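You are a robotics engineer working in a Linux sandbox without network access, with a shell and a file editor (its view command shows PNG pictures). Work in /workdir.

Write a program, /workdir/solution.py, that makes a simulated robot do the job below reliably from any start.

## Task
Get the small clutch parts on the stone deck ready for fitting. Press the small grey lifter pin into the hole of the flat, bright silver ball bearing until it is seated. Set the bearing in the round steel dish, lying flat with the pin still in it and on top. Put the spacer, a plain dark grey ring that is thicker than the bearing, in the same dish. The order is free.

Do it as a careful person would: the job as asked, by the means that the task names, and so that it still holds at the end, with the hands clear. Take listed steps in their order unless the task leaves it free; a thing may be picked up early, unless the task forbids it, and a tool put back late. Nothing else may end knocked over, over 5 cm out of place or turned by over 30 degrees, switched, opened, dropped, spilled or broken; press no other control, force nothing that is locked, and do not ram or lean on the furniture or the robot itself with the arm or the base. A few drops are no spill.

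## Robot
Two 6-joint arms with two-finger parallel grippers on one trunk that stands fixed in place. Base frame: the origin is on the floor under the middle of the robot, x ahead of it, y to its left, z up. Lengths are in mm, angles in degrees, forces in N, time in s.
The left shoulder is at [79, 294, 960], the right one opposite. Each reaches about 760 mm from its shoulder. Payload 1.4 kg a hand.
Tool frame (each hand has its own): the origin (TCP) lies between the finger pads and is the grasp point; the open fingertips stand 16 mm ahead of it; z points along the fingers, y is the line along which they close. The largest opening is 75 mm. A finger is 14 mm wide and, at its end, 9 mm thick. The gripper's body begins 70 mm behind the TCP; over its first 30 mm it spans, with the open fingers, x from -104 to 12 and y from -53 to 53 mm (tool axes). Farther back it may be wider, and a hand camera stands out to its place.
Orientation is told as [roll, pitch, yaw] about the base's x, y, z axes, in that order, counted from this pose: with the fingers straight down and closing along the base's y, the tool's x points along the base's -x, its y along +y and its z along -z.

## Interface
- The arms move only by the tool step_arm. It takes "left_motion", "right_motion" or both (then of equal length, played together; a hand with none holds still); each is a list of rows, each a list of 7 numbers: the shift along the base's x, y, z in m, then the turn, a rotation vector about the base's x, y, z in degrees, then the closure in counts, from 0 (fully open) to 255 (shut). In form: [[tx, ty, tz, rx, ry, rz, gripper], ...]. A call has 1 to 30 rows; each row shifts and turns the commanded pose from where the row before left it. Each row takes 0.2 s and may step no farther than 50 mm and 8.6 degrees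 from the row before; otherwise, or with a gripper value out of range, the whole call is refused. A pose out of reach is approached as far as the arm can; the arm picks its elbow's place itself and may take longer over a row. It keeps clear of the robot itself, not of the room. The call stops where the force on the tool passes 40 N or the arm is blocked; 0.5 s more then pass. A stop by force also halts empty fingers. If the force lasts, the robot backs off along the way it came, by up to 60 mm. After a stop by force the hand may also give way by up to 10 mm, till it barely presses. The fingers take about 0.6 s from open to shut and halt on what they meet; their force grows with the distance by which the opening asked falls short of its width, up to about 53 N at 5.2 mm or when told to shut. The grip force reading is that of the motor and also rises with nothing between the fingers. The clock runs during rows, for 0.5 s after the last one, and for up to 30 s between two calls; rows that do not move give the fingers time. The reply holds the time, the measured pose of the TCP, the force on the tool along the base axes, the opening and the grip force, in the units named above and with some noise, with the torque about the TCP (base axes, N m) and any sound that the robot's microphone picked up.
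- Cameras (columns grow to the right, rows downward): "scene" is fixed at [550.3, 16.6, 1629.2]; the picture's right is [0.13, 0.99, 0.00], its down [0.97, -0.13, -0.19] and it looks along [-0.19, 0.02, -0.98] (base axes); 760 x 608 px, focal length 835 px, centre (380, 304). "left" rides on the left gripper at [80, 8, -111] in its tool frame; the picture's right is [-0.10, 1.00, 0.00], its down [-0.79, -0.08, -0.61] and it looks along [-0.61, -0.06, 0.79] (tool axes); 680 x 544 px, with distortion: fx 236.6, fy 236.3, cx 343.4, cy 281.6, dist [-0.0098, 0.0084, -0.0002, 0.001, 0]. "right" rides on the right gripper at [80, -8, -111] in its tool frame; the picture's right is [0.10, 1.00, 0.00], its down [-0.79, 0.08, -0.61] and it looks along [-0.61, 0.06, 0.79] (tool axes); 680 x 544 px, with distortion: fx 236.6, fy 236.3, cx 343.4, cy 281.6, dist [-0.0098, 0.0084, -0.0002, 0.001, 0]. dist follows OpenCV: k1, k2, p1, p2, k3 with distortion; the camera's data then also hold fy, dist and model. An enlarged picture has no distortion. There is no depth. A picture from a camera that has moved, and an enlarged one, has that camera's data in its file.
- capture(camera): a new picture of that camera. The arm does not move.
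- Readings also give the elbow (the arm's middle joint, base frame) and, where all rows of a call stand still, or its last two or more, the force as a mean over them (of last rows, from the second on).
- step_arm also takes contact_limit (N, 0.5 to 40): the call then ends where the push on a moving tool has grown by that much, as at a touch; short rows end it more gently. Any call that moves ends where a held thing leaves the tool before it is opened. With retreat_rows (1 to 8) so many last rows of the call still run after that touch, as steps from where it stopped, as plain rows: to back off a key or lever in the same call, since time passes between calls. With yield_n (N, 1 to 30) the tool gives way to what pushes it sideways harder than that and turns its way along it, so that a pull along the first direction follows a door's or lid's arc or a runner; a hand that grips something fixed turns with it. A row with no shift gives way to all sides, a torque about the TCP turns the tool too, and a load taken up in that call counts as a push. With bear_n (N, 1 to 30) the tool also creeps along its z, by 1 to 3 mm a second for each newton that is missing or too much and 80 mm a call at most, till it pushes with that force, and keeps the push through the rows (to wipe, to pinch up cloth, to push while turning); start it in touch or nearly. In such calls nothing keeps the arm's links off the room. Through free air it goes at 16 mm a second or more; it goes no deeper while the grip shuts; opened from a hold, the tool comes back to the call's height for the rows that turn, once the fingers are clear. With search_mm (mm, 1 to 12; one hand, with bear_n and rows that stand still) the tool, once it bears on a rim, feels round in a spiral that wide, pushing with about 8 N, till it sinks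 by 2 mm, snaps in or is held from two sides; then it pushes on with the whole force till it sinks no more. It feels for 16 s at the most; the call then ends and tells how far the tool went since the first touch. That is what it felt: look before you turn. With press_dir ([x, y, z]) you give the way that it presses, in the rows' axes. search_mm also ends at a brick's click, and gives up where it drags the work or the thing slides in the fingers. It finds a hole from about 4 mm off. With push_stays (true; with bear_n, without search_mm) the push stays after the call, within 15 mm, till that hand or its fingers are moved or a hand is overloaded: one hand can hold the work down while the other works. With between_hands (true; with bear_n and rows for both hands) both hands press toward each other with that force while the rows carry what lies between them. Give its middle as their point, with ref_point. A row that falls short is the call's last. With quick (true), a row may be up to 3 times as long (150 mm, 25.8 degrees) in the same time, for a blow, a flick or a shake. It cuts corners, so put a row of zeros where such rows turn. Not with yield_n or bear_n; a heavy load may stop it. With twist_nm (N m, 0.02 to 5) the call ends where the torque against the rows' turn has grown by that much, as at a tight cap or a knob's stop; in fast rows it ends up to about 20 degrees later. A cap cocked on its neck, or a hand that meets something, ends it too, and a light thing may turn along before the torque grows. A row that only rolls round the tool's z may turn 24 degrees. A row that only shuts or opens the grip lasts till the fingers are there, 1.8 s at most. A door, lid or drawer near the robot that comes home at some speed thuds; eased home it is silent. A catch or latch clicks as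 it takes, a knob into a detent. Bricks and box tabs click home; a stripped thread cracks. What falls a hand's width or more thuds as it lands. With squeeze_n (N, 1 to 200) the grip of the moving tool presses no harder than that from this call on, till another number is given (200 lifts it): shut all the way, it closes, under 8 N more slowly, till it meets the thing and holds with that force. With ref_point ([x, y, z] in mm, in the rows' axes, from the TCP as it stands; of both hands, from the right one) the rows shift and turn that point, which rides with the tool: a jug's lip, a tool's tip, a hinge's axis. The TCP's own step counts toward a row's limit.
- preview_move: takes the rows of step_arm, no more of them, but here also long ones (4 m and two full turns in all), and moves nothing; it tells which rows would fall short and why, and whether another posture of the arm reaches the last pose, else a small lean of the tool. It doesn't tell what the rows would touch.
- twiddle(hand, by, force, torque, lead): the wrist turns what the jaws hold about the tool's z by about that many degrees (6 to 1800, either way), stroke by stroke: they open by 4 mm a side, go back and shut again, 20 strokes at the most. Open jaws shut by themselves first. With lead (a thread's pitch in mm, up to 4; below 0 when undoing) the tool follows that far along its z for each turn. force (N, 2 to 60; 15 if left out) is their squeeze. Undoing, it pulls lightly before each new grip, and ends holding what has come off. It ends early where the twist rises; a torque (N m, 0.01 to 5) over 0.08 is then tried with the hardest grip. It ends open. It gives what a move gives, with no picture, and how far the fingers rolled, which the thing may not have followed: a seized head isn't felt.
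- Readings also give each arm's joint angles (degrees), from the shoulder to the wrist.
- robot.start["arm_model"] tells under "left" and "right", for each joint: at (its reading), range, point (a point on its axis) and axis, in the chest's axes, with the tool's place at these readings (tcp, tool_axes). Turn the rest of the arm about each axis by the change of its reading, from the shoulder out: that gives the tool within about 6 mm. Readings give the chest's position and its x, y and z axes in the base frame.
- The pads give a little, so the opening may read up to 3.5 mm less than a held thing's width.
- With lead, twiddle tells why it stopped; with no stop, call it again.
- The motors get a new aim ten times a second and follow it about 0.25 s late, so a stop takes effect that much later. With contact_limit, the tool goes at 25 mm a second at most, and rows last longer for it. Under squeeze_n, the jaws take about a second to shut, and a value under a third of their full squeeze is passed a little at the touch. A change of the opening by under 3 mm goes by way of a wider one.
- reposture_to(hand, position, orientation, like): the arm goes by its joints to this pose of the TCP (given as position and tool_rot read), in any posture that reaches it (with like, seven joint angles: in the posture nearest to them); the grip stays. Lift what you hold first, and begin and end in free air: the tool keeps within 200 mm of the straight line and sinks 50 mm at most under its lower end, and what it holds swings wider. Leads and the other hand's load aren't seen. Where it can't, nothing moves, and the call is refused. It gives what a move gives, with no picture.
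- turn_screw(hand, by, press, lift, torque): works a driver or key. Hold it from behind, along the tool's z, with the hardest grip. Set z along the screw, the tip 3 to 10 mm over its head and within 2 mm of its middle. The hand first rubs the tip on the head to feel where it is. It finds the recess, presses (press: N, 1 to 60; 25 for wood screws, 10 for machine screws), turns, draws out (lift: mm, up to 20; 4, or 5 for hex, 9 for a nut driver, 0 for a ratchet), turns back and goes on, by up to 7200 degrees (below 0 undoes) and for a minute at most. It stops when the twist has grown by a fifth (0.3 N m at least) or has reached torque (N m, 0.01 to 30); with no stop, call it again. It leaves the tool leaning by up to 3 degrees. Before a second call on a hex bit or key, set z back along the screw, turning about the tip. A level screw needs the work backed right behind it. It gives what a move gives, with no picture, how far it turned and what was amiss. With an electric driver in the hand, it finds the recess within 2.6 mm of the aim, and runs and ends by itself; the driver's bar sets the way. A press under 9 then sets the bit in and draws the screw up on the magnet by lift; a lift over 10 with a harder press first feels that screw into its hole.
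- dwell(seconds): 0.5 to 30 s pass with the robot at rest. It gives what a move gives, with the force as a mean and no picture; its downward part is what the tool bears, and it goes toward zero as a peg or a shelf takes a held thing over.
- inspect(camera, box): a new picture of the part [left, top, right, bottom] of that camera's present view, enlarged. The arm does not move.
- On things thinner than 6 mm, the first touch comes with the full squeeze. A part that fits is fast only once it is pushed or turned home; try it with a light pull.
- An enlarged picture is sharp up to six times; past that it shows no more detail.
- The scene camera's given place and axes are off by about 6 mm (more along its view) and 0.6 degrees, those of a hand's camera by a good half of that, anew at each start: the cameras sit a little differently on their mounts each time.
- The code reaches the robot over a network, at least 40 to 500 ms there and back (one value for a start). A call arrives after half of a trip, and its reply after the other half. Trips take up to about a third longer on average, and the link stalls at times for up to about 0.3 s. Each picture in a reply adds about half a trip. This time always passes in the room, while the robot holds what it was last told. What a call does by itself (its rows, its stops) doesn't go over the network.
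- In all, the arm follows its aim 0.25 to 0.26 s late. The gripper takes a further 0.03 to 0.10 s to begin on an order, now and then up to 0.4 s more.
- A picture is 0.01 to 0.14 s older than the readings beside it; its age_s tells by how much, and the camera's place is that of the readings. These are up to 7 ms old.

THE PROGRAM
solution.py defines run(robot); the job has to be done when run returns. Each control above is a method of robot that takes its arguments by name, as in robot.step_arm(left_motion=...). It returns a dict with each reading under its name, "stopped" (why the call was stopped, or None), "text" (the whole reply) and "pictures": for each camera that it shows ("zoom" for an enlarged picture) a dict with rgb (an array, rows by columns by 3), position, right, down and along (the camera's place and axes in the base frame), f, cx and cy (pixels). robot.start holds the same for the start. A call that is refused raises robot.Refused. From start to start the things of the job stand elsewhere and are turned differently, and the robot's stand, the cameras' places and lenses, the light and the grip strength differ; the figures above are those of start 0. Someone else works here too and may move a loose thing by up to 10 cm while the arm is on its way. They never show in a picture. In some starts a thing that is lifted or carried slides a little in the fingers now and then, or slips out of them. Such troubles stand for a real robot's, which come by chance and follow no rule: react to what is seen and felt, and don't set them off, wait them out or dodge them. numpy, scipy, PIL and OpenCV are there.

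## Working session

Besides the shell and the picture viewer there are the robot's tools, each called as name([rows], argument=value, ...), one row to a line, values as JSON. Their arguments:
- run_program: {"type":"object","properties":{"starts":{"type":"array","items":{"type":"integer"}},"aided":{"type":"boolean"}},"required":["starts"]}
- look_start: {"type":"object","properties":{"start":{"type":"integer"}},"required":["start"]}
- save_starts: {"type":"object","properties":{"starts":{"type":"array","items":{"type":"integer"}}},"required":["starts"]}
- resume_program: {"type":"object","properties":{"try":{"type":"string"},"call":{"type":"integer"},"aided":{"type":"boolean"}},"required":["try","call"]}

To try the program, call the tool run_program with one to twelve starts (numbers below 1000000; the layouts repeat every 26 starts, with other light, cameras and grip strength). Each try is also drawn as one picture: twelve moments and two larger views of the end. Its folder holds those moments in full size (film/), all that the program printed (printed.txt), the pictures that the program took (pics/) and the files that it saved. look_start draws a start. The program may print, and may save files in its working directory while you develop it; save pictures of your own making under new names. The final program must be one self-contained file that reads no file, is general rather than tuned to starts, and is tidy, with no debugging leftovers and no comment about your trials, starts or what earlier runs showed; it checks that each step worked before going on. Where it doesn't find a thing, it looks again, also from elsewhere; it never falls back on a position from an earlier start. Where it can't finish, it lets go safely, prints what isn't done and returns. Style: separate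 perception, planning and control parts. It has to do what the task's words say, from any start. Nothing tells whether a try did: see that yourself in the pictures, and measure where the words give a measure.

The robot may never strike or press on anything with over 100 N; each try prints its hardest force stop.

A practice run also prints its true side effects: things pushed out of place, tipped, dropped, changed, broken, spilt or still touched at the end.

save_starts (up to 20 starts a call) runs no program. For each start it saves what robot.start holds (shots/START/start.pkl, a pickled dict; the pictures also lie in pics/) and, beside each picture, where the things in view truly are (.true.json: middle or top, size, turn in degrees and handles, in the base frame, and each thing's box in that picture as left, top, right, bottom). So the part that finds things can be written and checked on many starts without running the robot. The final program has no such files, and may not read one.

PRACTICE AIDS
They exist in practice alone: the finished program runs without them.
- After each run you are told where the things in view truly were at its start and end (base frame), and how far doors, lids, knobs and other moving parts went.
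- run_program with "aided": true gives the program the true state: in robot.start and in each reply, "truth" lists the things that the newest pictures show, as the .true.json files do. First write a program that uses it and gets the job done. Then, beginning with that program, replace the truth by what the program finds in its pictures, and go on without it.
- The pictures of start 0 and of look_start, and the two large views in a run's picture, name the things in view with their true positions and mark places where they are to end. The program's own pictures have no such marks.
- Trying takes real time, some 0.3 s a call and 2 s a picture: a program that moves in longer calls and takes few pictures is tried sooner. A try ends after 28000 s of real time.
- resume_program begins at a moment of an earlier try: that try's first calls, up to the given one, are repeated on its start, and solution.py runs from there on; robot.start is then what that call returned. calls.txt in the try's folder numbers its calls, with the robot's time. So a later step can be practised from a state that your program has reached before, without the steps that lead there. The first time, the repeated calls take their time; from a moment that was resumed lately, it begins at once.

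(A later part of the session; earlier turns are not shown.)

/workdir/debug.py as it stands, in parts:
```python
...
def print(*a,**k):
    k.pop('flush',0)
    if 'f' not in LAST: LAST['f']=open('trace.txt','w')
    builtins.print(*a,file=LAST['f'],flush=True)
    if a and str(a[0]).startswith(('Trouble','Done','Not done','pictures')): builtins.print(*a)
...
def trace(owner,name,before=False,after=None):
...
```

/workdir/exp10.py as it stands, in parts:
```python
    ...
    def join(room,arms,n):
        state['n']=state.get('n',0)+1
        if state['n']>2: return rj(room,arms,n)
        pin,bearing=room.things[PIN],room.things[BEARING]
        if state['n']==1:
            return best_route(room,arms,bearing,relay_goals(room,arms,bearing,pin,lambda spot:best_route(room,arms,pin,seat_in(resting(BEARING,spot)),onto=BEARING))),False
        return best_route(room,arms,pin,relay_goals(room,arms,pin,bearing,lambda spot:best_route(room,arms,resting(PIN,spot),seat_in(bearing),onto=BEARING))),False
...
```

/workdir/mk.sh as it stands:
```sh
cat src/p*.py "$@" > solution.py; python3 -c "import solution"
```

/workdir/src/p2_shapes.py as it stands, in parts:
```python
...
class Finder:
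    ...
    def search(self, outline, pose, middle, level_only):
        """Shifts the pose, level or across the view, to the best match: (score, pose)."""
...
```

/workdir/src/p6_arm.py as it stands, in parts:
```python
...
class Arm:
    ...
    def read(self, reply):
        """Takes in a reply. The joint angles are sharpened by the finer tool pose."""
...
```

View /workdir/runs/045_start210/film.png

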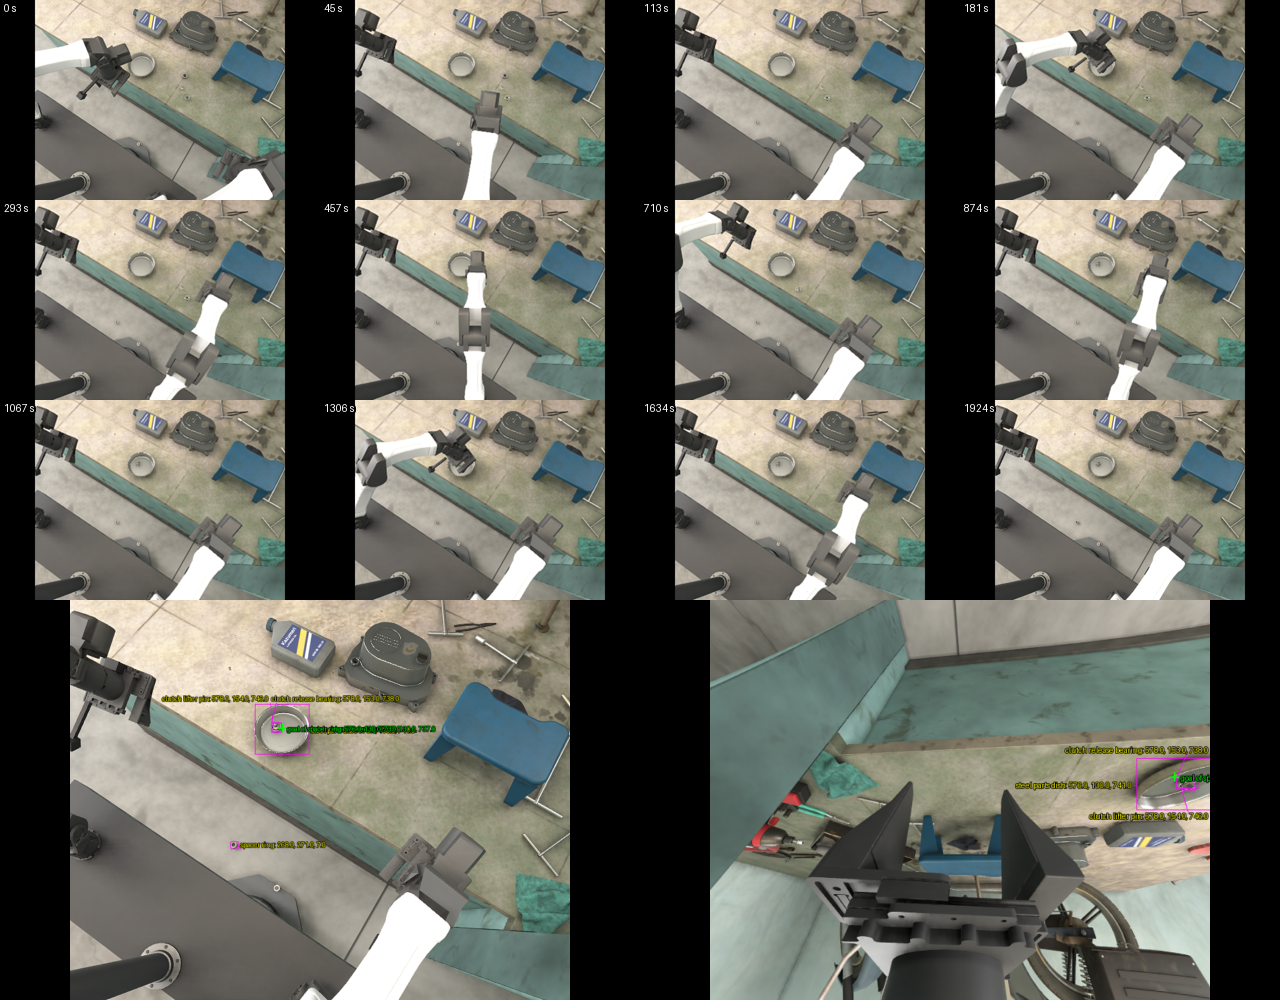

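```bash
cd /workdir && cat > t_slip2.py <<'E'
import re,glob,numpy as np
def vec(s): return np.array(s.split(),float)
for f in sorted(glob.glob('runs/0[234]*_*/trace.txt')):
    L=open(f).read().split('\n')
    for i,l in enumerate(L):
        if '!!' in l and 'left the tool' in l:
            if not any('shut' in x for x in L[:i]): continue
            tk=[x for x in L[:i] if ' take ' in x][-1:]
            if not tk: continue
            sh=[x for x in L[:i] if 'shut' in x][-1]
            se=[x for x in L[:i] if '  see ' in x and '-> <' in x][-1]
            op=[x for x in L[i:] if 'open_to' in x][0]
            what=re.search(r'<(\w+)',tk[0]).group(1)
            nx=[x for x in L[i:i+70] if 'recognise' in x and '<'+what in x and re.search(r's0\.[5-9]',x)][:1]
            p0=vec(re.search(r'-> <.*?\[(.*?)\]',se).group(1)); tcp=vec(re.search(r'at \[(.*?)\]',op).group(1))
            m=re.search(r'-> <(\w+).*?\[(.*?)\] t(\d+)',nx[0]) if nx else None
            hl=re.search(r'h(-?\d+) l(-?\d+)',tk[0]).groups()
            dish=vec(re.search(r'<dish \[(.*?)\]',[x for x in L[:i] if '<dish' in x][-1]).group(1))
            d=None
            if m:
                q=vec(m.group(2))-tcp; h=np.radians(float(hl[0])); d=(round(q[0]*np.cos(h)+q[1]*np.sin(h)),round(-q[0]*np.sin(h)+q[1]*np.cos(h)),'t'+m.group(3),'dish' if vec(m.group(2))[2]>730 and int(m.group(3))<20 else '')
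            print(f[5:-10].ljust(13),what,re.search(r'row \d+',l).group(),'lean',hl[1],re.search(r'gap [\d.]+',sh).group(),'cz',sh.split()[-1],'->',op.split()[-1],'travel %.0f'%np.hypot(*(tcp-p0)[:2]),'to dish %.0f'%np.hypot(*(tcp-dish)[:2]),'thud' if 'thud' in L[i-1] else '',d)
E
python3 t_slip2.py
```

```text
025_start21   spacer row 15 lean 34 gap 27.9 cz 2.1 -> 56.1 travel 183 to dish 84  (20, -26, 't0', '')
026_start25   spacer row 12 lean 30 gap 28.5 cz 2.7 -> 56.7 travel 130 to dish 110  (31, -56, 't90', '')
027_start25   spacer row 11 lean 22 gap 28.7 cz 3.3 -> 57.1 travel 2 to dish 124  (-2, -50, 't0', '')
032_start122  spacer row 11 lean 42 gap 28.8 cz 3.0 -> 54.1 travel 6 to dish 269  (6, -4, 't89', '')
036_start120  spacer row 11 lean 34 gap 24.9 cz 2.5 -> 58.5 travel 7 to dish 214  (-4, 0, 't0', '')
037_start150  spacer row 1 lean 46 gap 28.1 cz 3.7 -> 41.7 travel 11 to dish 120  (-2, 22, 't0', '')
038_start155  spacer row 11 lean 30 gap 28.3 cz 5.4 -> 60.1 travel 6 to dish 239  (-2, 12, 't0', '')
038_start161  spacer row 12 lean 22 gap 24.9 cz 5.1 -> 65.4 travel 3 to dish 222 thud None
038_start163  spacer row 12 lean 38 gap 28.5 cz 3.8 -> 62.5 travel 5 to dish 344  (-16, -27, 't0', '')
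039_start122  spacer row 11 lean 34 gap 25.5 cz 4.5 -> 62.4 travel 7 to dish 204  (2, 3, 't0', '')
039_start161  spacer row 16 lean 22 gap 25.6 cz 2.3 -> 75.9 travel 7 to dish 150  (-82, 147, 't89', '')
039_start25   spacer row 16 lean 30 gap 29.2 cz 2.4 -> 76.4 travel 154 to dish 126  (86, 8, 't92', '')
040_start56   spacer row 12 lean 56 gap 28.5 cz 6.8 -> 67.4 travel 10 to dish 116  (3, 5, 't0', '')
041_start13   spacer row 10 lean 50 gap 25.2 cz 4.0 -> 39.7 travel 89 to dish 234  (-10, -36, 't0', '')
041_start13   spacer row 13 lean 22 gap 25.1 cz 4.8 -> 78.0 travel 104 to dish 126  (52, -89, 't89', '')
041_start8    spacer row 12 lean 38 gap 25.1 cz 3.6 -> 62.2 travel 96 to dish 105  None
042_start167  spacer row 12 lean 34 gap 28.2 cz 4.3 -> 64.8 travel 6 to dish 350  (4, -10, 't0', '')
042_start170  spacer row 13 lean 26 gap 25.0 cz 4.2 -> 28.9 travel 131 to dish 304  (19, -55, 't0', '')
043_start179  spacer row 10 lean 34 gap 28.5 cz 3.3 -> 31.5 travel 93 to dish 136  (20, -49, 't0', '')
044_start190  spacer row 12 lean 42 gap 25.0 cz 5.4 -> 67.9 travel 7 to dish 122  (-6, -2, 't0', '')
044_start199  spacer row 15 lean 50 gap 27.5 cz 4.0 -> 31.1 travel 151 to dish 168  (38, -47, 't0', '')
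045_start210  spacer row 17 lean 42 gap 25.0 cz 2.7 -> 72.5 travel 179 to dish 76 thud None
```

```bash
cd /workdir && python3 - <<'E'
import re,glob,numpy as np,collections
R=collections.defaultdict(list)
for f in sorted(glob.glob('runs/04[2-5]_*/trace.txt')):
    if '210' in f: continue
    T=open(f).read()
    for blk in T.split(' survey')[1:]:
        blk=re.split(r' take | rake ',blk)[0]
        best={}
        for z,k,n,s,i in re.findall(r'recognise \[.*? +(\d+)\. *\] (\w+) -> <(.*?) \[.*?s(-?[\d.]+)> #(\d+)',blk):
            if k=='False' and float(s)>best.get(n,(0,))[0]: best[n]=(float(s),z,i)
        for n,(s,z,i) in best.items():
            if s>0.37: R[n,z].append((s,f[5:-10],i))
        if 'open_to' in blk and 'calibrate' not in blk: print('lookout in',f,blk.count('open_to'))
for k,v in R.items():
    v.sort(); print(k,len(v),'median',v[len(v)//2][0],v[:7])
E
```

```text
('bearing', '720') 118 median 0.89 [(0.67, '042_start166', '0'), (0.67, '042_start166', '10'), (0.78, '042_start170', '0'), (0.78, '042_start170', '10'), (0.78, '042_start170', '24'), (0.78, '044_start200', '0'), (0.79, '042_start176', '0')]
('spacer', '720') 71 median 0.84 [(0.54, '045_start208', '14'), (0.56, '042_start167', '17'), (0.58, '045_start208', '3'), (0.6, '042_start167', '3'), (0.6, '045_start204', '2'), (0.61, '043_start188', '8'), (0.62, '043_start187', '2')]
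('pin', '720') 118 median 0.81 [(0.56, '044_start192', '2'), (0.57, '044_start192', '17'), (0.64, '043_start185', '11'), (0.66, '043_start185', '2'), (0.7, '042_start167', '38'), (0.71, '042_start167', '19'), (0.73, '042_start167', '4')]
('spacer', '734') 140 median 0.77 [(0.45, '045_start208', '30'), (0.46, '045_start208', '51'), (0.46, '045_start208', '68'), (0.48, '045_start204', '18'), (0.48, '045_start204', '39'), (0.49, '045_start204', '57'), (0.51, '044_start190', '28')]
('bearing with t', '720') 46 median 0.76 [(0.59, '044_start189', '27'), (0.6, '042_start170', '38'), (0.62, '043_start183', '31'), (0.63, '043_start180', '24'), (0.65, '043_start181', '26'), (0.65, '044_start200', '23'), (0.67, '042_start167', '54')]
('bearing with t', '734') 47 median 0.76 [(0.61, '045_start204', '56'), (0.61, '045_start208', '70'), (0.63, '043_start188', '65'), (0.64, '042_start167', '71'), (0.64, '043_start184', '30'), (0.64, '045_start205', '34'), (0.65, '042_start172', '34')]
```

```bash
cd /workdir && export OMP_NUM_THREADS=1 && sh mk.sh && cp -r src old/src_046 && cp solution.py old/solution_046.py && wc -l solution.py && awk 'length>100' solution.py; (python3 -m pyflakes solution.py 2>&1 | head); grep -n "print(\|open(\|pickle\|truth\|time\.\|TODO\|debug" solution.py; python3 - <<'E'
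import ast,re
src=open('solution.py').read(); t=ast.parse(src)
names=[n.name for n in ast.walk(t) if isinstance(n,(ast.FunctionDef,ast.ClassDef))]
names+=[x.id for n in ast.walk(t) if isinstance(n,ast.Assign) for g in n.targets for x in ast.walk(g) if isinstance(x,ast.Name) and x.id.isupper()]
names+=[a.asname or a.name for n in ast.walk(t) if isinstance(n,(ast.Import,ast.ImportFrom)) for a in n.names]
print('unused:',[n for n in set(names) if len(re.findall(r'\b'+n+r'\b',src))<2])
E
grep -n "#" solution.py | grep -v "=====" | cut -c1-130; md5sum solution.py
```

```text
1880 solution.py
python3.13: No module named pyflakes
909:    def is_open(self, place):
1154:        if gaps[1:].min() > min(gaps[0], 25) and room.is_open(lane[-1] - [45, 0, 0]):
1479:                if not plainly_stands and self.room is not None and self.room.is_open(place):
1775:                print("Trouble: %s." % trouble)
1873:            print("Trouble: %s." % trouble)
1879:    print("Not done: %s." % "; ".join(undone) if undone
unused: ['run']
47:# Geometry
125:# Perception: pictures, and the deck's grain as a map
236:        self.front = front    # the least x at which both cameras agreed on stone
296:# Perception: the parts and the fingers, found by their edges
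304:    solids: tuple         # cylinders (radius, bottom, top) that hide what is behind them
305:    rims: tuple           # circular edges (radius, height)
306:    grip: tuple = ()      # where it is held when it stands: (radius, the fingertips' height)
307:    waist: float = 0.0    # the height of its widest part, where it is held when it lies
308:    tilts: tuple = ()     # the angles at which it comes to rest when it has fallen, or is propped
309:    steady: float = 45.0  # the tilt from which it safely falls back on its foot
310:    sinks: float = 0.0    # how much lower it lies than its outline would have it
379:DISH_FLOOR = 14.0    # the height at which parts rest in the dish
597:# Perception: what lies where on the deck
600:SURE = 0.55   # the share of a part's edges that has to show
723:# Planning: kinematics
795:# Planning: grips, room for the hand, and routes
799:JOINING_LEAN = 42    # the most with which the pin can still be tipped
801:RAKING_HANDS = ([(lean, 0) for lean in (14, 22, 30, 38, 46)]    # lean, roll
804:BLIND_LEAN = 45      # beyond it the hand's camera is too low to find its place over the dish
1208:# Control: one arm
1219:    GIVE = 3.28 / np.array([80, 80, 80, 10, 10, 10])    # degrees for 1 N at 1 mm a degree
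1236:        self.held = None    # the thing between the fingers, in the tool's frame
1358:# Control: looking, taking, pressing and putting down
1364:    LOOKOUTS = ((520, 90, 22), (480, 200, 8), (520, 290, 22), (500, 120, 12))    # x, aside, lean
1373:        self.letdowns = []    # sightings that a closer look did not bear out
1375:    # ---- getting about
1408:    # ---- looking
1556:    # ---- handling
1779:# The job
1851:    if rake is not None and setbacks != 2:    # after two setbacks an awkward grip gets its turn
912dac5611fea2f84c02cdf8096d4310  solution.py
```

run_program(starts=[213,214,215,216,217,218,219,220,221,222,223,224])

```text
start 213: the program ran to its end; ended at 340 s after 154 calls; force stops 0; side effects: none; picture: runs/046_start213/film.png
truly, at the start (base frame, mm): clutch release bearing middle [496.0, -39.0, 724.0], turned -37.0 degrees; steel parts dish middle [532.0, 243.0, 741.0], turned -93.0 degrees; spacer ring middle [654.0, -78.0, 727.0], turned -159.0 degrees; clutch lifter pin middle [590.0, -130.0, 731.0], turned -90.0 degrees
truly, at the end (base frame, mm): clutch release bearing middle [511.0, 255.0, 738.0], turned -7.0 degrees; steel parts dish middle [532.0, 243.0, 741.0], turned -93.0 degrees; spacer ring middle [556.0, 242.0, 741.0], turned -128.0 degrees; clutch lifter pin middle [511.0, 255.0, 746.0], turned -46.0 degrees
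Trouble: the spacer is not where it was.
Done: the bearing with its pin, and the spacer, are in the dish.

start 214: the program ran to its end; ended at 383 s after 176 calls; force stops 0; side effects: none; picture: runs/046_start214/film.png
truly, at the start (base frame, mm): clutch release bearing middle [479.0, -93.0, 724.0], turned -53.0 degrees; steel parts dish middle [582.0, 243.0, 741.0], turned -54.0 degrees; spacer ring middle [656.0, 14.0, 727.0], turned 148.0 degrees; rag middle [490.0, -689.0, 727.0]; clutch lifter pin middle [540.0, -130.0, 731.0], turned -90.0 degrees; driver chuck middle [544.0, -780.0, 870.0], turned to 0.0 degrees (shut 0.0, open 360.0)
truly, at the end (base frame, mm): clutch release bearing middle [564.0, 255.0, 738.0], turned -12.0 degrees; steel parts dish middle [582.0, 243.0, 741.0], turned -54.0 degrees; spacer ring middle [606.0, 243.0, 741.0], turned 175.0 degrees; clutch lifter pin middle [564.0, 255.0, 746.0], turned -41.0 degrees; rag middle [490.0, -689.0, 727.0]; low stool middle [764.0, -375.0, 800.0], turned -90.0 degrees
truly, parts that move: driver chuck turns from 0 (shut) to 360 (open) degrees: 0 at the start, 0 to 0 on the way, 0 at the end
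Done: the bearing with its pin, and the spacer, are in the dish.

start 215: the program ran to its end; ended at 262 s after 149 calls; force stops 0; side effects: none; picture: runs/046_start215/film.png
truly, at the start (base frame, mm): clutch release bearing middle [446.0, 38.0, 724.0], turned -120.0 degrees; steel parts dish middle [501.0, 264.0, 741.0], turned 137.0 degrees; spacer ring middle [581.0, -74.0, 727.0], turned 106.0 degrees; clutch lifter pin middle [540.0, -130.0, 731.0], turned -90.0 degrees
truly, at the end (base frame, mm): clutch release bearing middle [491.0, 285.0, 738.0], turned -93.0 degrees; steel parts dish middle [501.0, 264.0, 741.0], turned 137.0 degrees; spacer ring middle [533.0, 264.0, 741.0], turned 138.0 degrees; clutch lifter pin middle [491.0, 285.0, 746.0], turned -41.0 degrees; rag middle [490.0, -689.0, 727.0]; low stool middle [764.0, -375.0, 800.0], turned -90.0 degrees
Done: the bearing with its pin, and the spacer, are in the dish.

start 216: the program ran to its end; ended at 224 s after 106 calls; force stops 0; side effects: none; picture: runs/046_start216/film.png
truly, at the start (base frame, mm): clutch release bearing middle [581.0, -16.0, 724.0], turned -149.0 degrees; steel parts dish middle [546.0, 98.0, 741.0], turned -89.0 degrees; spacer ring middle [654.0, 27.0, 727.0], turned 156.0 degrees; clutch lifter pin middle [590.0, -180.0, 731.0], turned -90.0 degrees
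truly, at the end (base frame, mm): clutch release bearing middle [521.0, 86.0, 738.0], turned -138.0 degrees; steel parts dish middle [546.0, 98.0, 741.0], turned -89.0 degrees; spacer ring middle [568.0, 99.0, 741.0], turned 158.0 degrees; clutch lifter pin middle [521.0, 87.0, 746.0], turned -63.0 degrees
Done: the bearing with its pin, and the spacer, are in the dish.

start 217: the program ran to its end; ended at 292 s after 156 calls; force stops 0; side effects: none; picture: runs/046_start217/film.png
truly, at the start (base frame, mm): clutch release bearing middle [581.0, -138.0, 724.0], turned -8.0 degrees; steel parts dish middle [534.0, 123.0, 741.0], turned -73.0 degrees; spacer ring middle [653.0, -112.0, 727.0], turned 150.0 degrees; clutch lifter pin middle [540.0, -130.0, 731.0], turned -90.0 degrees
truly, at the end (base frame, mm): clutch release bearing middle [556.0, 123.0, 738.0], turned 12.0 degrees; steel parts dish middle [534.0, 123.0, 741.0], turned -73.0 degrees; spacer ring middle [510.0, 108.0, 741.0], turned 162.0 degrees; clutch lifter pin middle [556.0, 123.0, 746.0], turned -57.0 degrees; rag middle [490.0, -689.0, 727.0]
Done: the bearing with its pin, and the spacer, are in the dish.

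start 218: the program ran to its end; ended at 275 s after 139 calls; force stops 0; side effects: none; picture: runs/046_start218/film.png
truly, at the start (base frame, mm): clutch release bearing middle [511.0, -179.0, 724.0], turned 30.0 degrees; steel parts dish middle [590.0, 119.0, 741.0], turned -71.0 degrees; spacer ring middle [535.0, -77.0, 727.0], turned -47.0 degrees
truly, at the end (base frame, mm): clutch release bearing middle [570.0, 131.0, 738.0], turned 64.0 degrees; steel parts dish middle [590.0, 119.0, 741.0], turned -71.0 degrees; spacer ring middle [618.0, 120.0, 741.0], turned -18.0 degrees; clutch lifter pin middle [570.0, 131.0, 746.0], turned -52.0 degrees
Done: the bearing with its pin, and the spacer, are in the dish.

start 219: the program ran to its end; ended at 378 s after 232 calls; force stops 0; side effects: none; picture: runs/046_start219/film.png
truly, at the start (base frame, mm): clutch release bearing middle [434.0, -138.0, 724.0], turned 147.0 degrees; steel parts dish middle [488.0, 148.0, 741.0], turned -95.0 degrees; spacer ring middle [578.0, -191.0, 727.0], turned 174.0 degrees; oil bottle middle [732.0, 198.0, 748.0], turned 2.0 degrees; rag middle [440.0, -739.0, 727.0]; bottle cap middle [756.0, 310.0, 748.0], turned 2.0 degrees; driver chuck middle [494.0, -830.0, 870.0], turned to 0.0 degrees (shut 0.0, open 360.0); clutch lifter pin middle [490.0, -180.0, 731.0], turned -90.0 degrees
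truly, at the end (base frame, mm): clutch release bearing middle [494.0, 173.0, 738.0], turned -176.0 degrees; steel parts dish middle [488.0, 148.0, 741.0], turned -95.0 degrees; spacer ring middle [479.0, 129.0, 741.0], turned 128.0 degrees; clutch lifter pin middle [494.0, 173.0, 746.0], turned -44.0 degrees; low stool middle [714.0, -425.0, 800.0], turned -90.0 degrees
truly, parts that move: driver chuck turns from 0 (shut) to 360 (open) degrees: 0 at the start, 0 to 0 on the way, 0 at the end
Trouble: the right arm was stopped: stopped in row 12 (right hand): the held thing left the tool; the commanded pose is now the measured one.
Done: the bearing with its pin, and the spacer, are in the dish.

start 220: the program ran to its end; ended at 265 s after 170 calls; force stops 0; side effects: none; picture: runs/046_start220/film.png
truly, at the start (base frame, mm): clutch release bearing middle [473.0, -5.0, 724.0], turned 12.0 degrees; steel parts dish middle [489.0, 239.0, 741.0], turned -89.0 degrees; spacer ring middle [671.0, 93.0, 727.0], turned 176.0 degrees; rag middle [490.0, -689.0, 727.0]
truly, at the end (base frame, mm): clutch release bearing middle [473.0, 253.0, 738.0], turned 43.0 degrees; steel parts dish middle [489.0, 239.0, 741.0], turned -89.0 degrees; spacer ring middle [514.0, 243.0, 741.0], turned 173.0 degrees; clutch lifter pin middle [473.0, 253.0, 746.0], turned -43.0 degrees; rag middle [490.0, -689.0, 727.0]; low stool middle [764.0, -375.0, 800.0], turned -90.0 degrees
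Done: the bearing with its pin, and the spacer, are in the dish.

start 221: the program ran to its end; ended at 274 s after 143 calls; force stops 0; side effects: none; picture: runs/046_start221/film.png
truly, at the start (base frame, mm): clutch release bearing middle [562.0, 54.0, 724.0], turned 126.0 degrees; steel parts dish middle [555.0, 233.0, 741.0], turned -10.0 degrees; spacer ring middle [603.0, -24.0, 727.0], turned -39.0 degrees; clutch lifter pin middle [590.0, -80.0, 731.0], turned -90.0 degrees
truly, at the end (base frame, mm): clutch release bearing middle [532.0, 234.0, 738.0], turned 149.0 degrees; steel parts dish middle [555.0, 233.0, 741.0], turned -10.0 degrees; spacer ring middle [576.0, 232.0, 741.0], turned -7.0 degrees; clutch lifter pin middle [532.0, 234.0, 746.0], turned -56.0 degrees; rag middle [541.0, -639.0, 727.0]
Done: the bearing with its pin, and the spacer, are in the dish.

start 222: the program ran to its end; ended at 516 s after 238 calls; force stops 0; side effects: none; picture: runs/046_start222/film.png
truly, at the start (base frame, mm): clutch release bearing middle [560.0, 77.0, 724.0], turned -107.0 degrees; steel parts dish middle [487.0, 266.0, 741.0], turned -103.0 degrees; spacer ring middle [600.0, -124.0, 727.0], turned 141.0 degrees; clutch lifter pin middle [540.0, -130.0, 731.0], turned -90.0 degrees
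truly, at the end (base frame, mm): clutch release bearing middle [466.0, 278.0, 738.0], turned -85.0 degrees; steel parts dish middle [487.0, 266.0, 741.0], turned -103.0 degrees; spacer ring middle [511.0, 266.0, 741.0], turned 116.0 degrees; clutch lifter pin middle [466.0, 278.0, 746.0], turned -53.0 degrees; low stool middle [764.0, -375.0, 800.0], turned -90.0 degrees; rag middle [491.0, -689.0, 727.0]
Trouble: the spacer is not where it was.
Trouble: the left arm was stopped: stopped in row 11 (left hand): the held thing left the tool; the commanded pose is now the measured one.
Trouble: the left arm was stopped: stopped in row 12 (left hand): the held thing left the tool; the commanded pose is now the measured one.
Done: the bearing with its pin, and the spacer, are in the dish.

start 223: the program ran to its end; ended at 246 s after 151 calls; force stops 0; side effects: none; picture: runs/046_start223/film.png
truly, at the start (base frame, mm): clutch release bearing middle [434.0, -171.0, 724.0], turned -51.0 degrees; steel parts dish middle [459.0, 288.0, 741.0], turned -8.0 degrees; spacer ring middle [416.0, 4.0, 727.0], turned 160.0 degrees; clutch lifter pin middle [490.0, -130.0, 731.0], turned -90.0 degrees
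truly, at the end (base frame, mm): clutch release bearing middle [437.0, 299.0, 738.0], turned 1.0 degrees; steel parts dish middle [459.0, 288.0, 741.0], turned -8.0 degrees; spacer ring middle [484.0, 288.0, 741.0], turned -165.0 degrees; clutch lifter pin middle [437.0, 299.0, 746.0], turned -36.0 degrees; rag middle [440.0, -689.0, 727.0]; low stool middle [714.0, -375.0, 800.0], turned -90.0 degrees
Done: the bearing with its pin, and the spacer, are in the dish.

start 224: the program ran to its end; ended at 353 s after 158 calls; force stops 0; side effects: none; picture: runs/046_start224/film.png
truly, at the start (base frame, mm): clutch release bearing middle [446.0, -157.0, 724.0], turned 35.0 degrees; steel parts dish middle [502.0, 114.0, 741.0], turned 60.0 degrees; spacer ring middle [507.0, -106.0, 727.0], turned -100.0 degrees; clutch lifter pin middle [490.0, -180.0, 731.0], turned -90.0 degrees
truly, at the end (base frame, mm): clutch release bearing middle [504.0, 149.0, 738.0], turned 71.0 degrees; steel parts dish middle [502.0, 114.0, 741.0], turned 60.0 degrees; spacer ring middle [486.0, 106.0, 741.0], turned -77.0 degrees; clutch lifter pin middle [503.0, 149.0, 746.0], turned -47.0 degrees; low stool middle [714.0, -425.0, 800.0], turned -90.0 degrees
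Trouble: the fingers did not close on the bearing with the pin as they should.
Done: the bearing with its pin, and the spacer, are in the dish.
```

```bash
cd /workdir && export OMP_NUM_THREADS=1 && python3 - <<'E'
import glob,cv2,numpy as np
ims=[]
for d in sorted(glob.glob('runs/046_start*')):
    fs=sorted(glob.glob(d+'/pics/*.png')); k=max(i for i,f in enumerate(fs) if f.endswith('scene.png'))
    im=cv2.resize(cv2.imread(fs[k+1]),(450,360)); cv2.putText(im,d[-3:],(5,22),0,0.7,(0,255,255),2); ims.append(im)
cv2.imwrite('pics/a.png',np.vstack([np.hstack(ims[i:i+4]) for i in (0,4,8)]))
E
head -5 runs/046_start224/calls.txt | cut -c1-200; for s in 219 222 224; do echo == $s; cat runs/046_start$s/printed.txt | cut -c1-120; done; grep -c "" runs/046_start224/calls.txt; sed -n 88,135p runs/046_start224/calls.txt | cut -c1-220
```

```text
1 2.9 s step_arm
2 5.6 s step_arm
3 6.0 s capture
4 8.4 s step_arm
5 11.4 s step_arm
== 219
Trouble: the right arm was stopped: stopped in row 12 (right hand): the held thing left the tool; the commanded pose is 
Done: the bearing with its pin, and the spacer, are in the dish.
== 222
Trouble: the spacer is not where it was.
Trouble: the left arm was stopped: stopped in row 11 (left hand): the held thing left the tool; the commanded pose is no
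Trouble: the left arm was stopped: stopped in row 12 (left hand): the held thing left the tool; the commanded pose is no
Done: the bearing with its pin, and the spacer, are in the dish.
== 224
Trouble: the fingers did not close on the bearing with the pin as they should.
Done: the bearing with its pin, and the spacer, are in the dish.
158
88 202.7 s capture
89 204.2 s inspect
90 206.6 s step_arm
91 207.0 s capture
92 211.3 s step_arm
93 213.4 s step_arm
94 215.6 s step_arm
95 217.5 s step_arm
96 220.7 s step_arm
97 223.9 s step_arm
98 226.9 s step_arm
99 227.4 s capture
100 229.0 s inspect
101 230.2 s inspect
102 231.2 s inspect
103 232.2 s inspect
104 236.9 s step_arm
105 240.7 s step_arm
106 244.6 s step_arm
107 246.9 s step_arm
108 247.4 s capture
109 249.3 s capture
110 250.6 s inspect
111 254.5 s step_arm
112 254.9 s capture
113 256.2 s inspect
114 259.0 s step_arm
115 261.2 s step_arm
116 263.4 s step_arm
117 263.9 s inspect
118 266.9 s step_arm
119 268.8 s step_arm
120 271.4 s step_arm
121 274.9 s step_arm
122 278.8 s step_arm
123 279.2 s capture
124 280.7 s inspect
125 282.0 s inspect
126 283.0 s inspect
127 284.1 s inspect
128 288.3 s step_arm
129 292.1 s step_arm
130 295.9 s step_arm
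131 298.3 s step_arm
132 298.8 s capture
133 300.6 s capture
134 302.0 s inspect
135 305.8 s step_arm
```

View /workdir/pics/a.png

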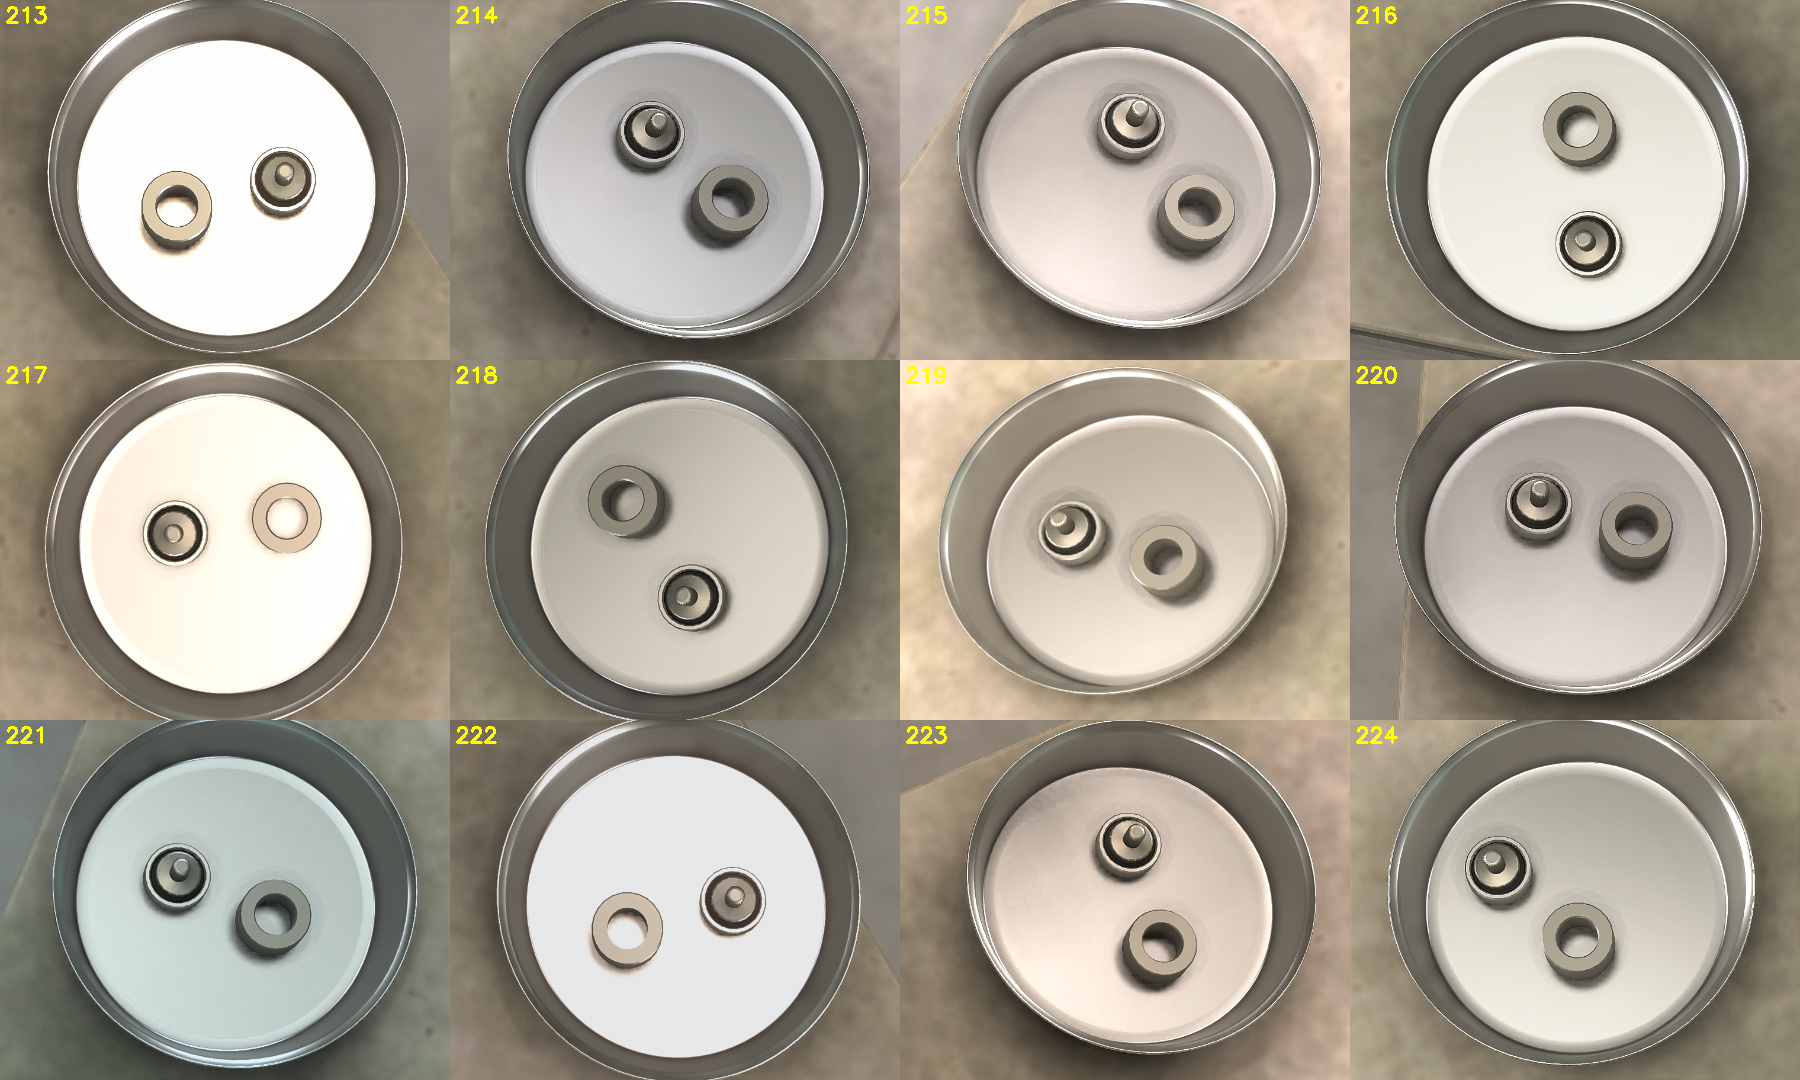

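View /workdir/runs/046_start224/film.png

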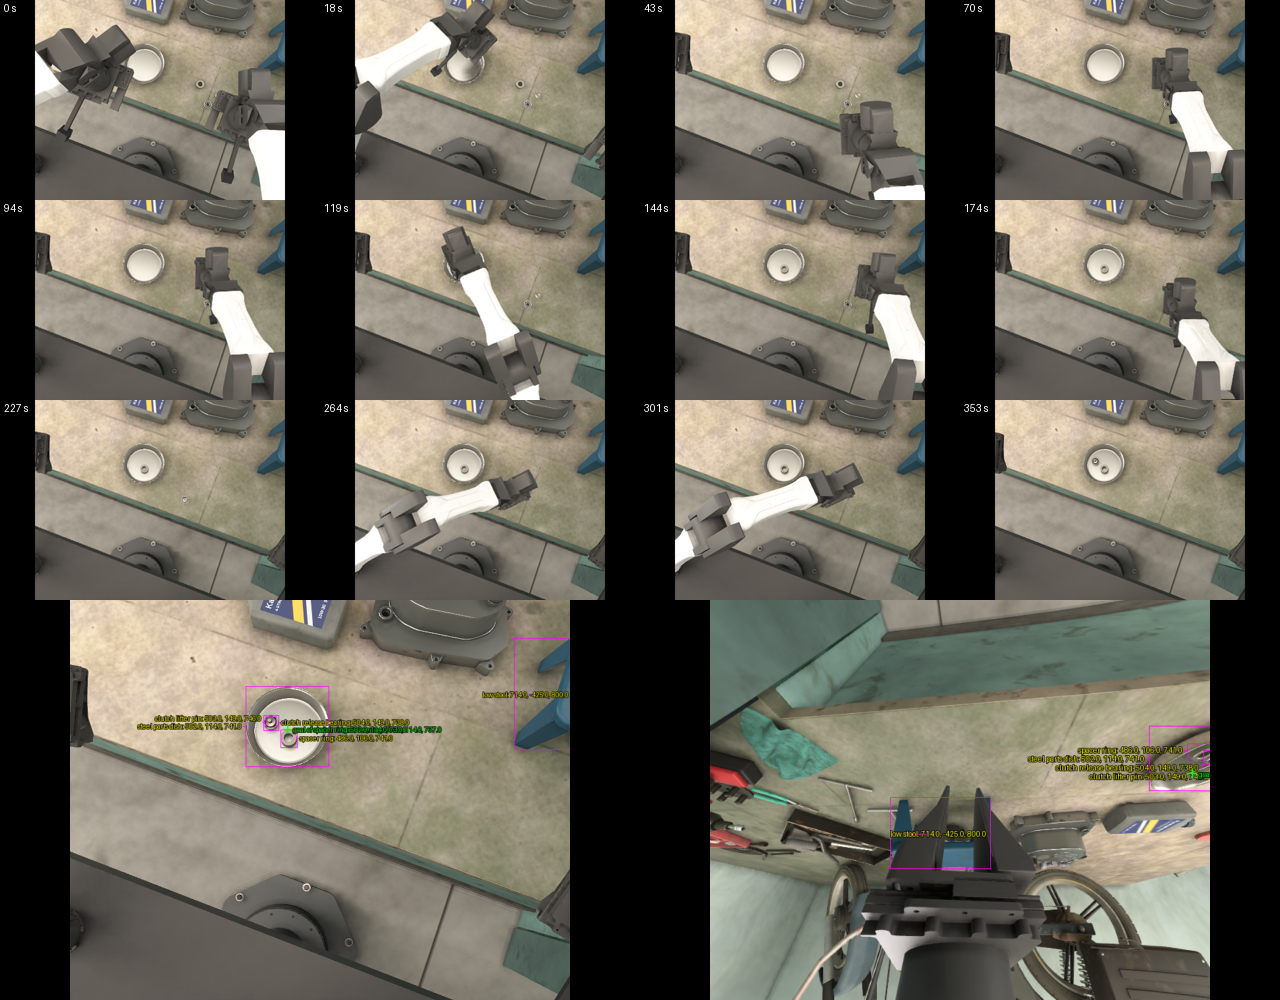

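View /workdir/runs/046_start222/film.png

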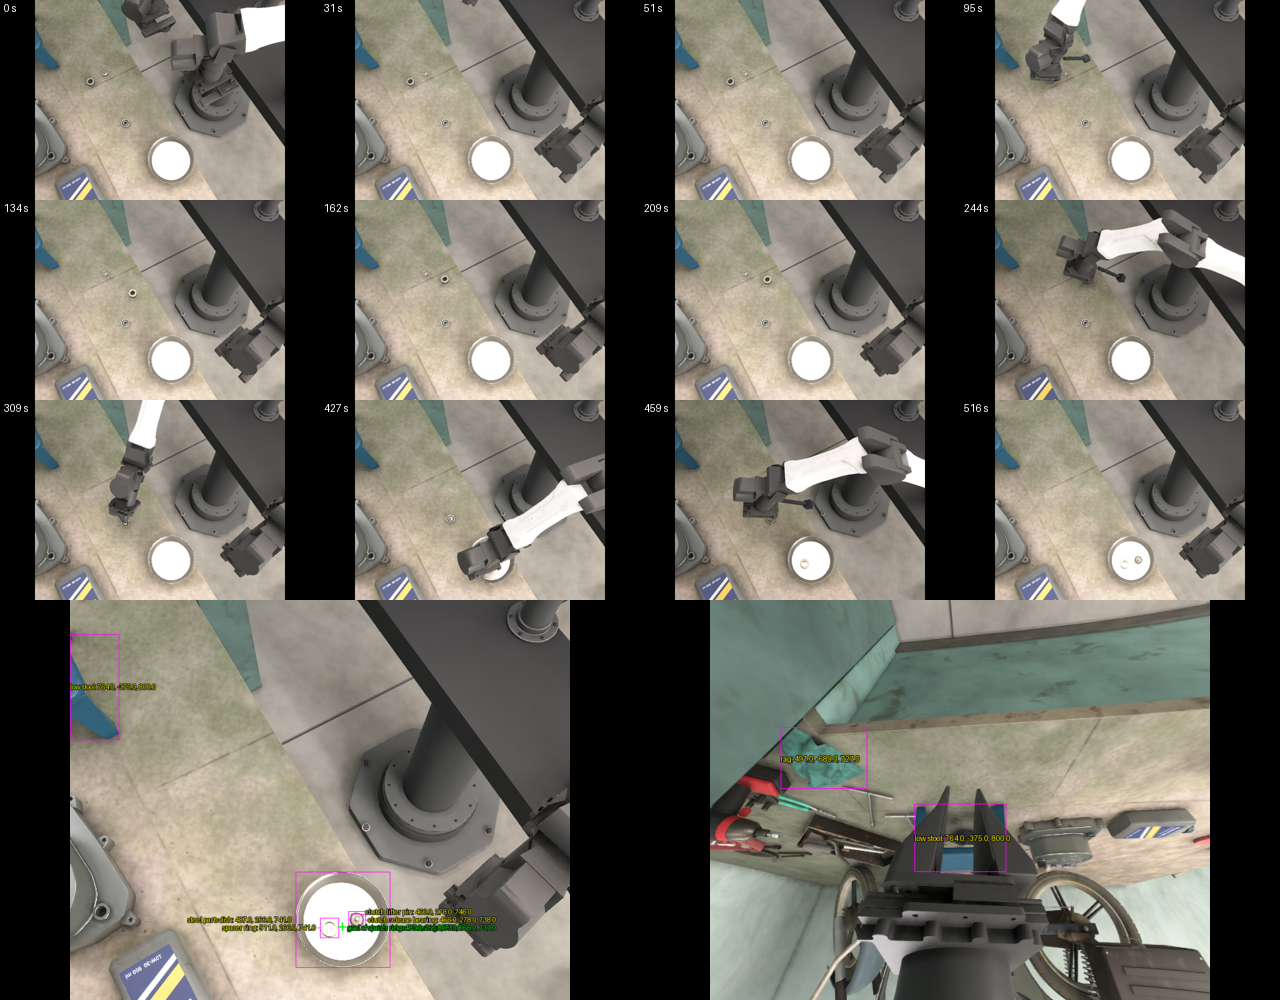

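```bash
cd /workdir && export OMP_NUM_THREADS=1 && python3 - <<'E'
import glob,cv2,numpy as np
C=[l.split() for l in open('runs/046_start224/calls.txt')]
pc=[c for c in C if c[-1] in('capture','inspect')]
fs=[f for f in sorted(glob.glob('runs/046_start224/pics/*.png')) if not f.split('/')[-1].startswith('000')]
print(len(pc),len(fs))
ims=[]
for c,f in zip(pc,fs):
    if int(c[0]) in(101,102,103,110,113,117,125,126,127,134,137,139,140,141):
        im=cv2.resize(cv2.imread(f),(360,288)); cv2.putText(im,' '.join(c[:2]),(5,22),0,0.7,(0,255,255),2); ims.append(im)
while len(ims)%5: ims.append(ims[0]*0)
cv2.imwrite('pics/a.png',np.vstack([np.hstack(ims[i:i+5]) for i in range(0,len(ims),5)]))
E
```

```text
71 71
```

View /workdir/pics/a.png

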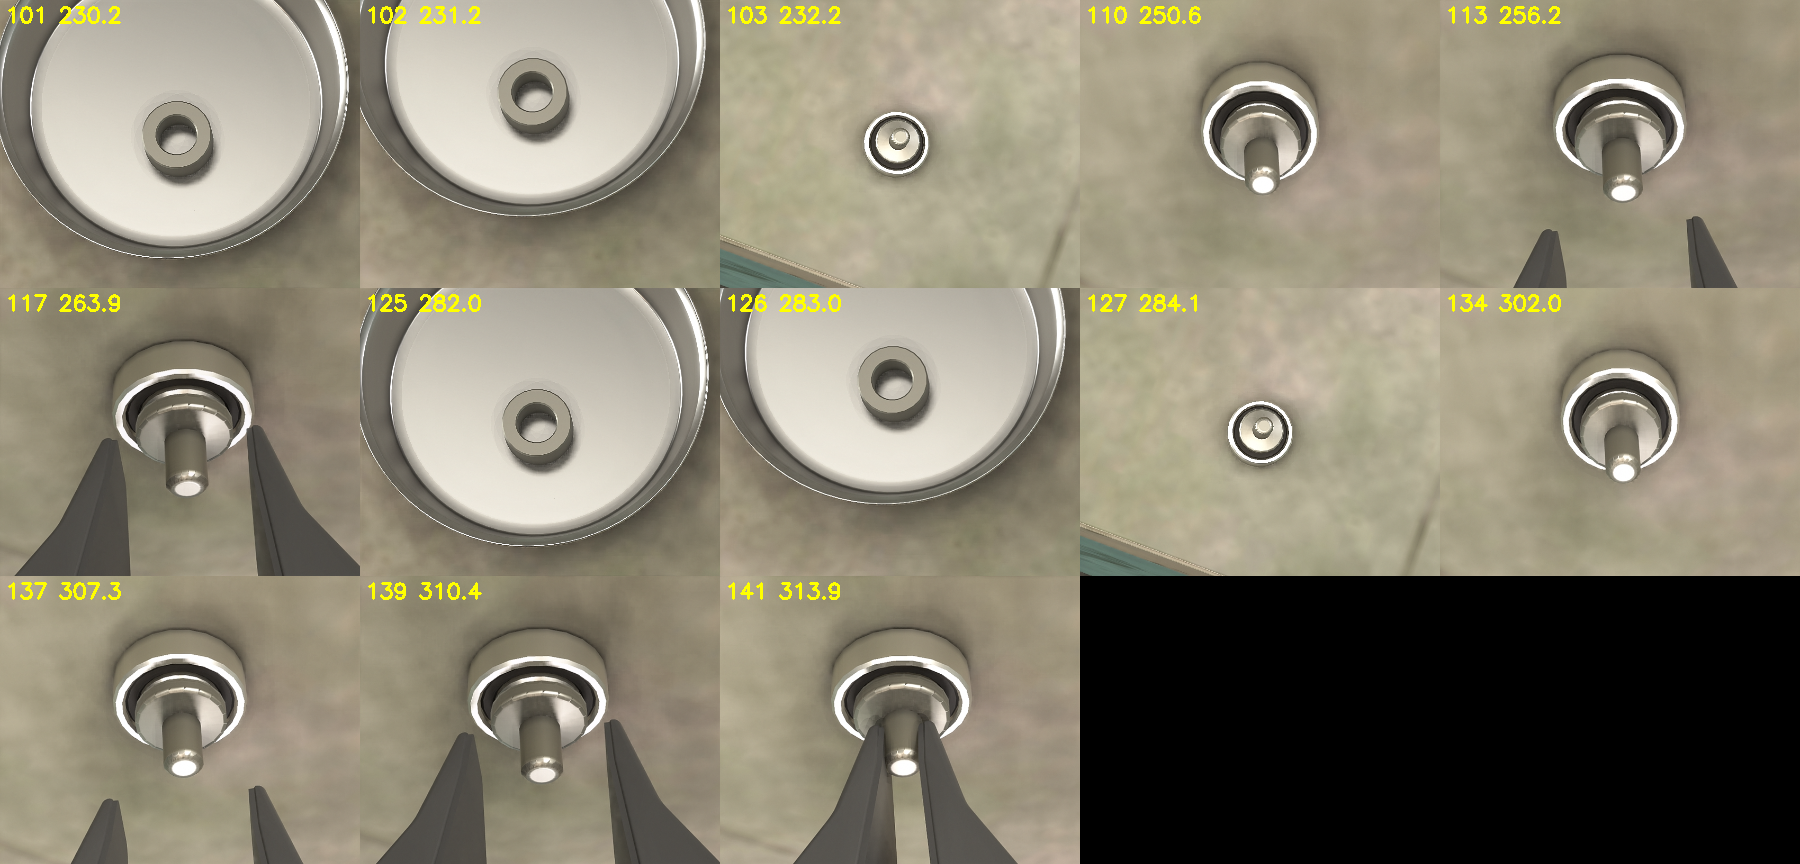

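```bash
cd /workdir && md5sum solution.py runs/046_start213/solution.py runs/046_start224/solution.py; diff <(head -1880 runs/045_start210/solution.py) solution.py && echo "run 044/045 = same code plus logging"; for s in 219 222; do echo == $s; grep -v "step_arm$\|capture$\|inspect$" runs/046_start$s/calls.txt | cut -c1-160; done
```

```text
912dac5611fea2f84c02cdf8096d4310  solution.py
912dac5611fea2f84c02cdf8096d4310  runs/046_start213/solution.py
912dac5611fea2f84c02cdf8096d4310  runs/046_start224/solution.py
run 044/045 = same code plus logging
== 219
== 222
```

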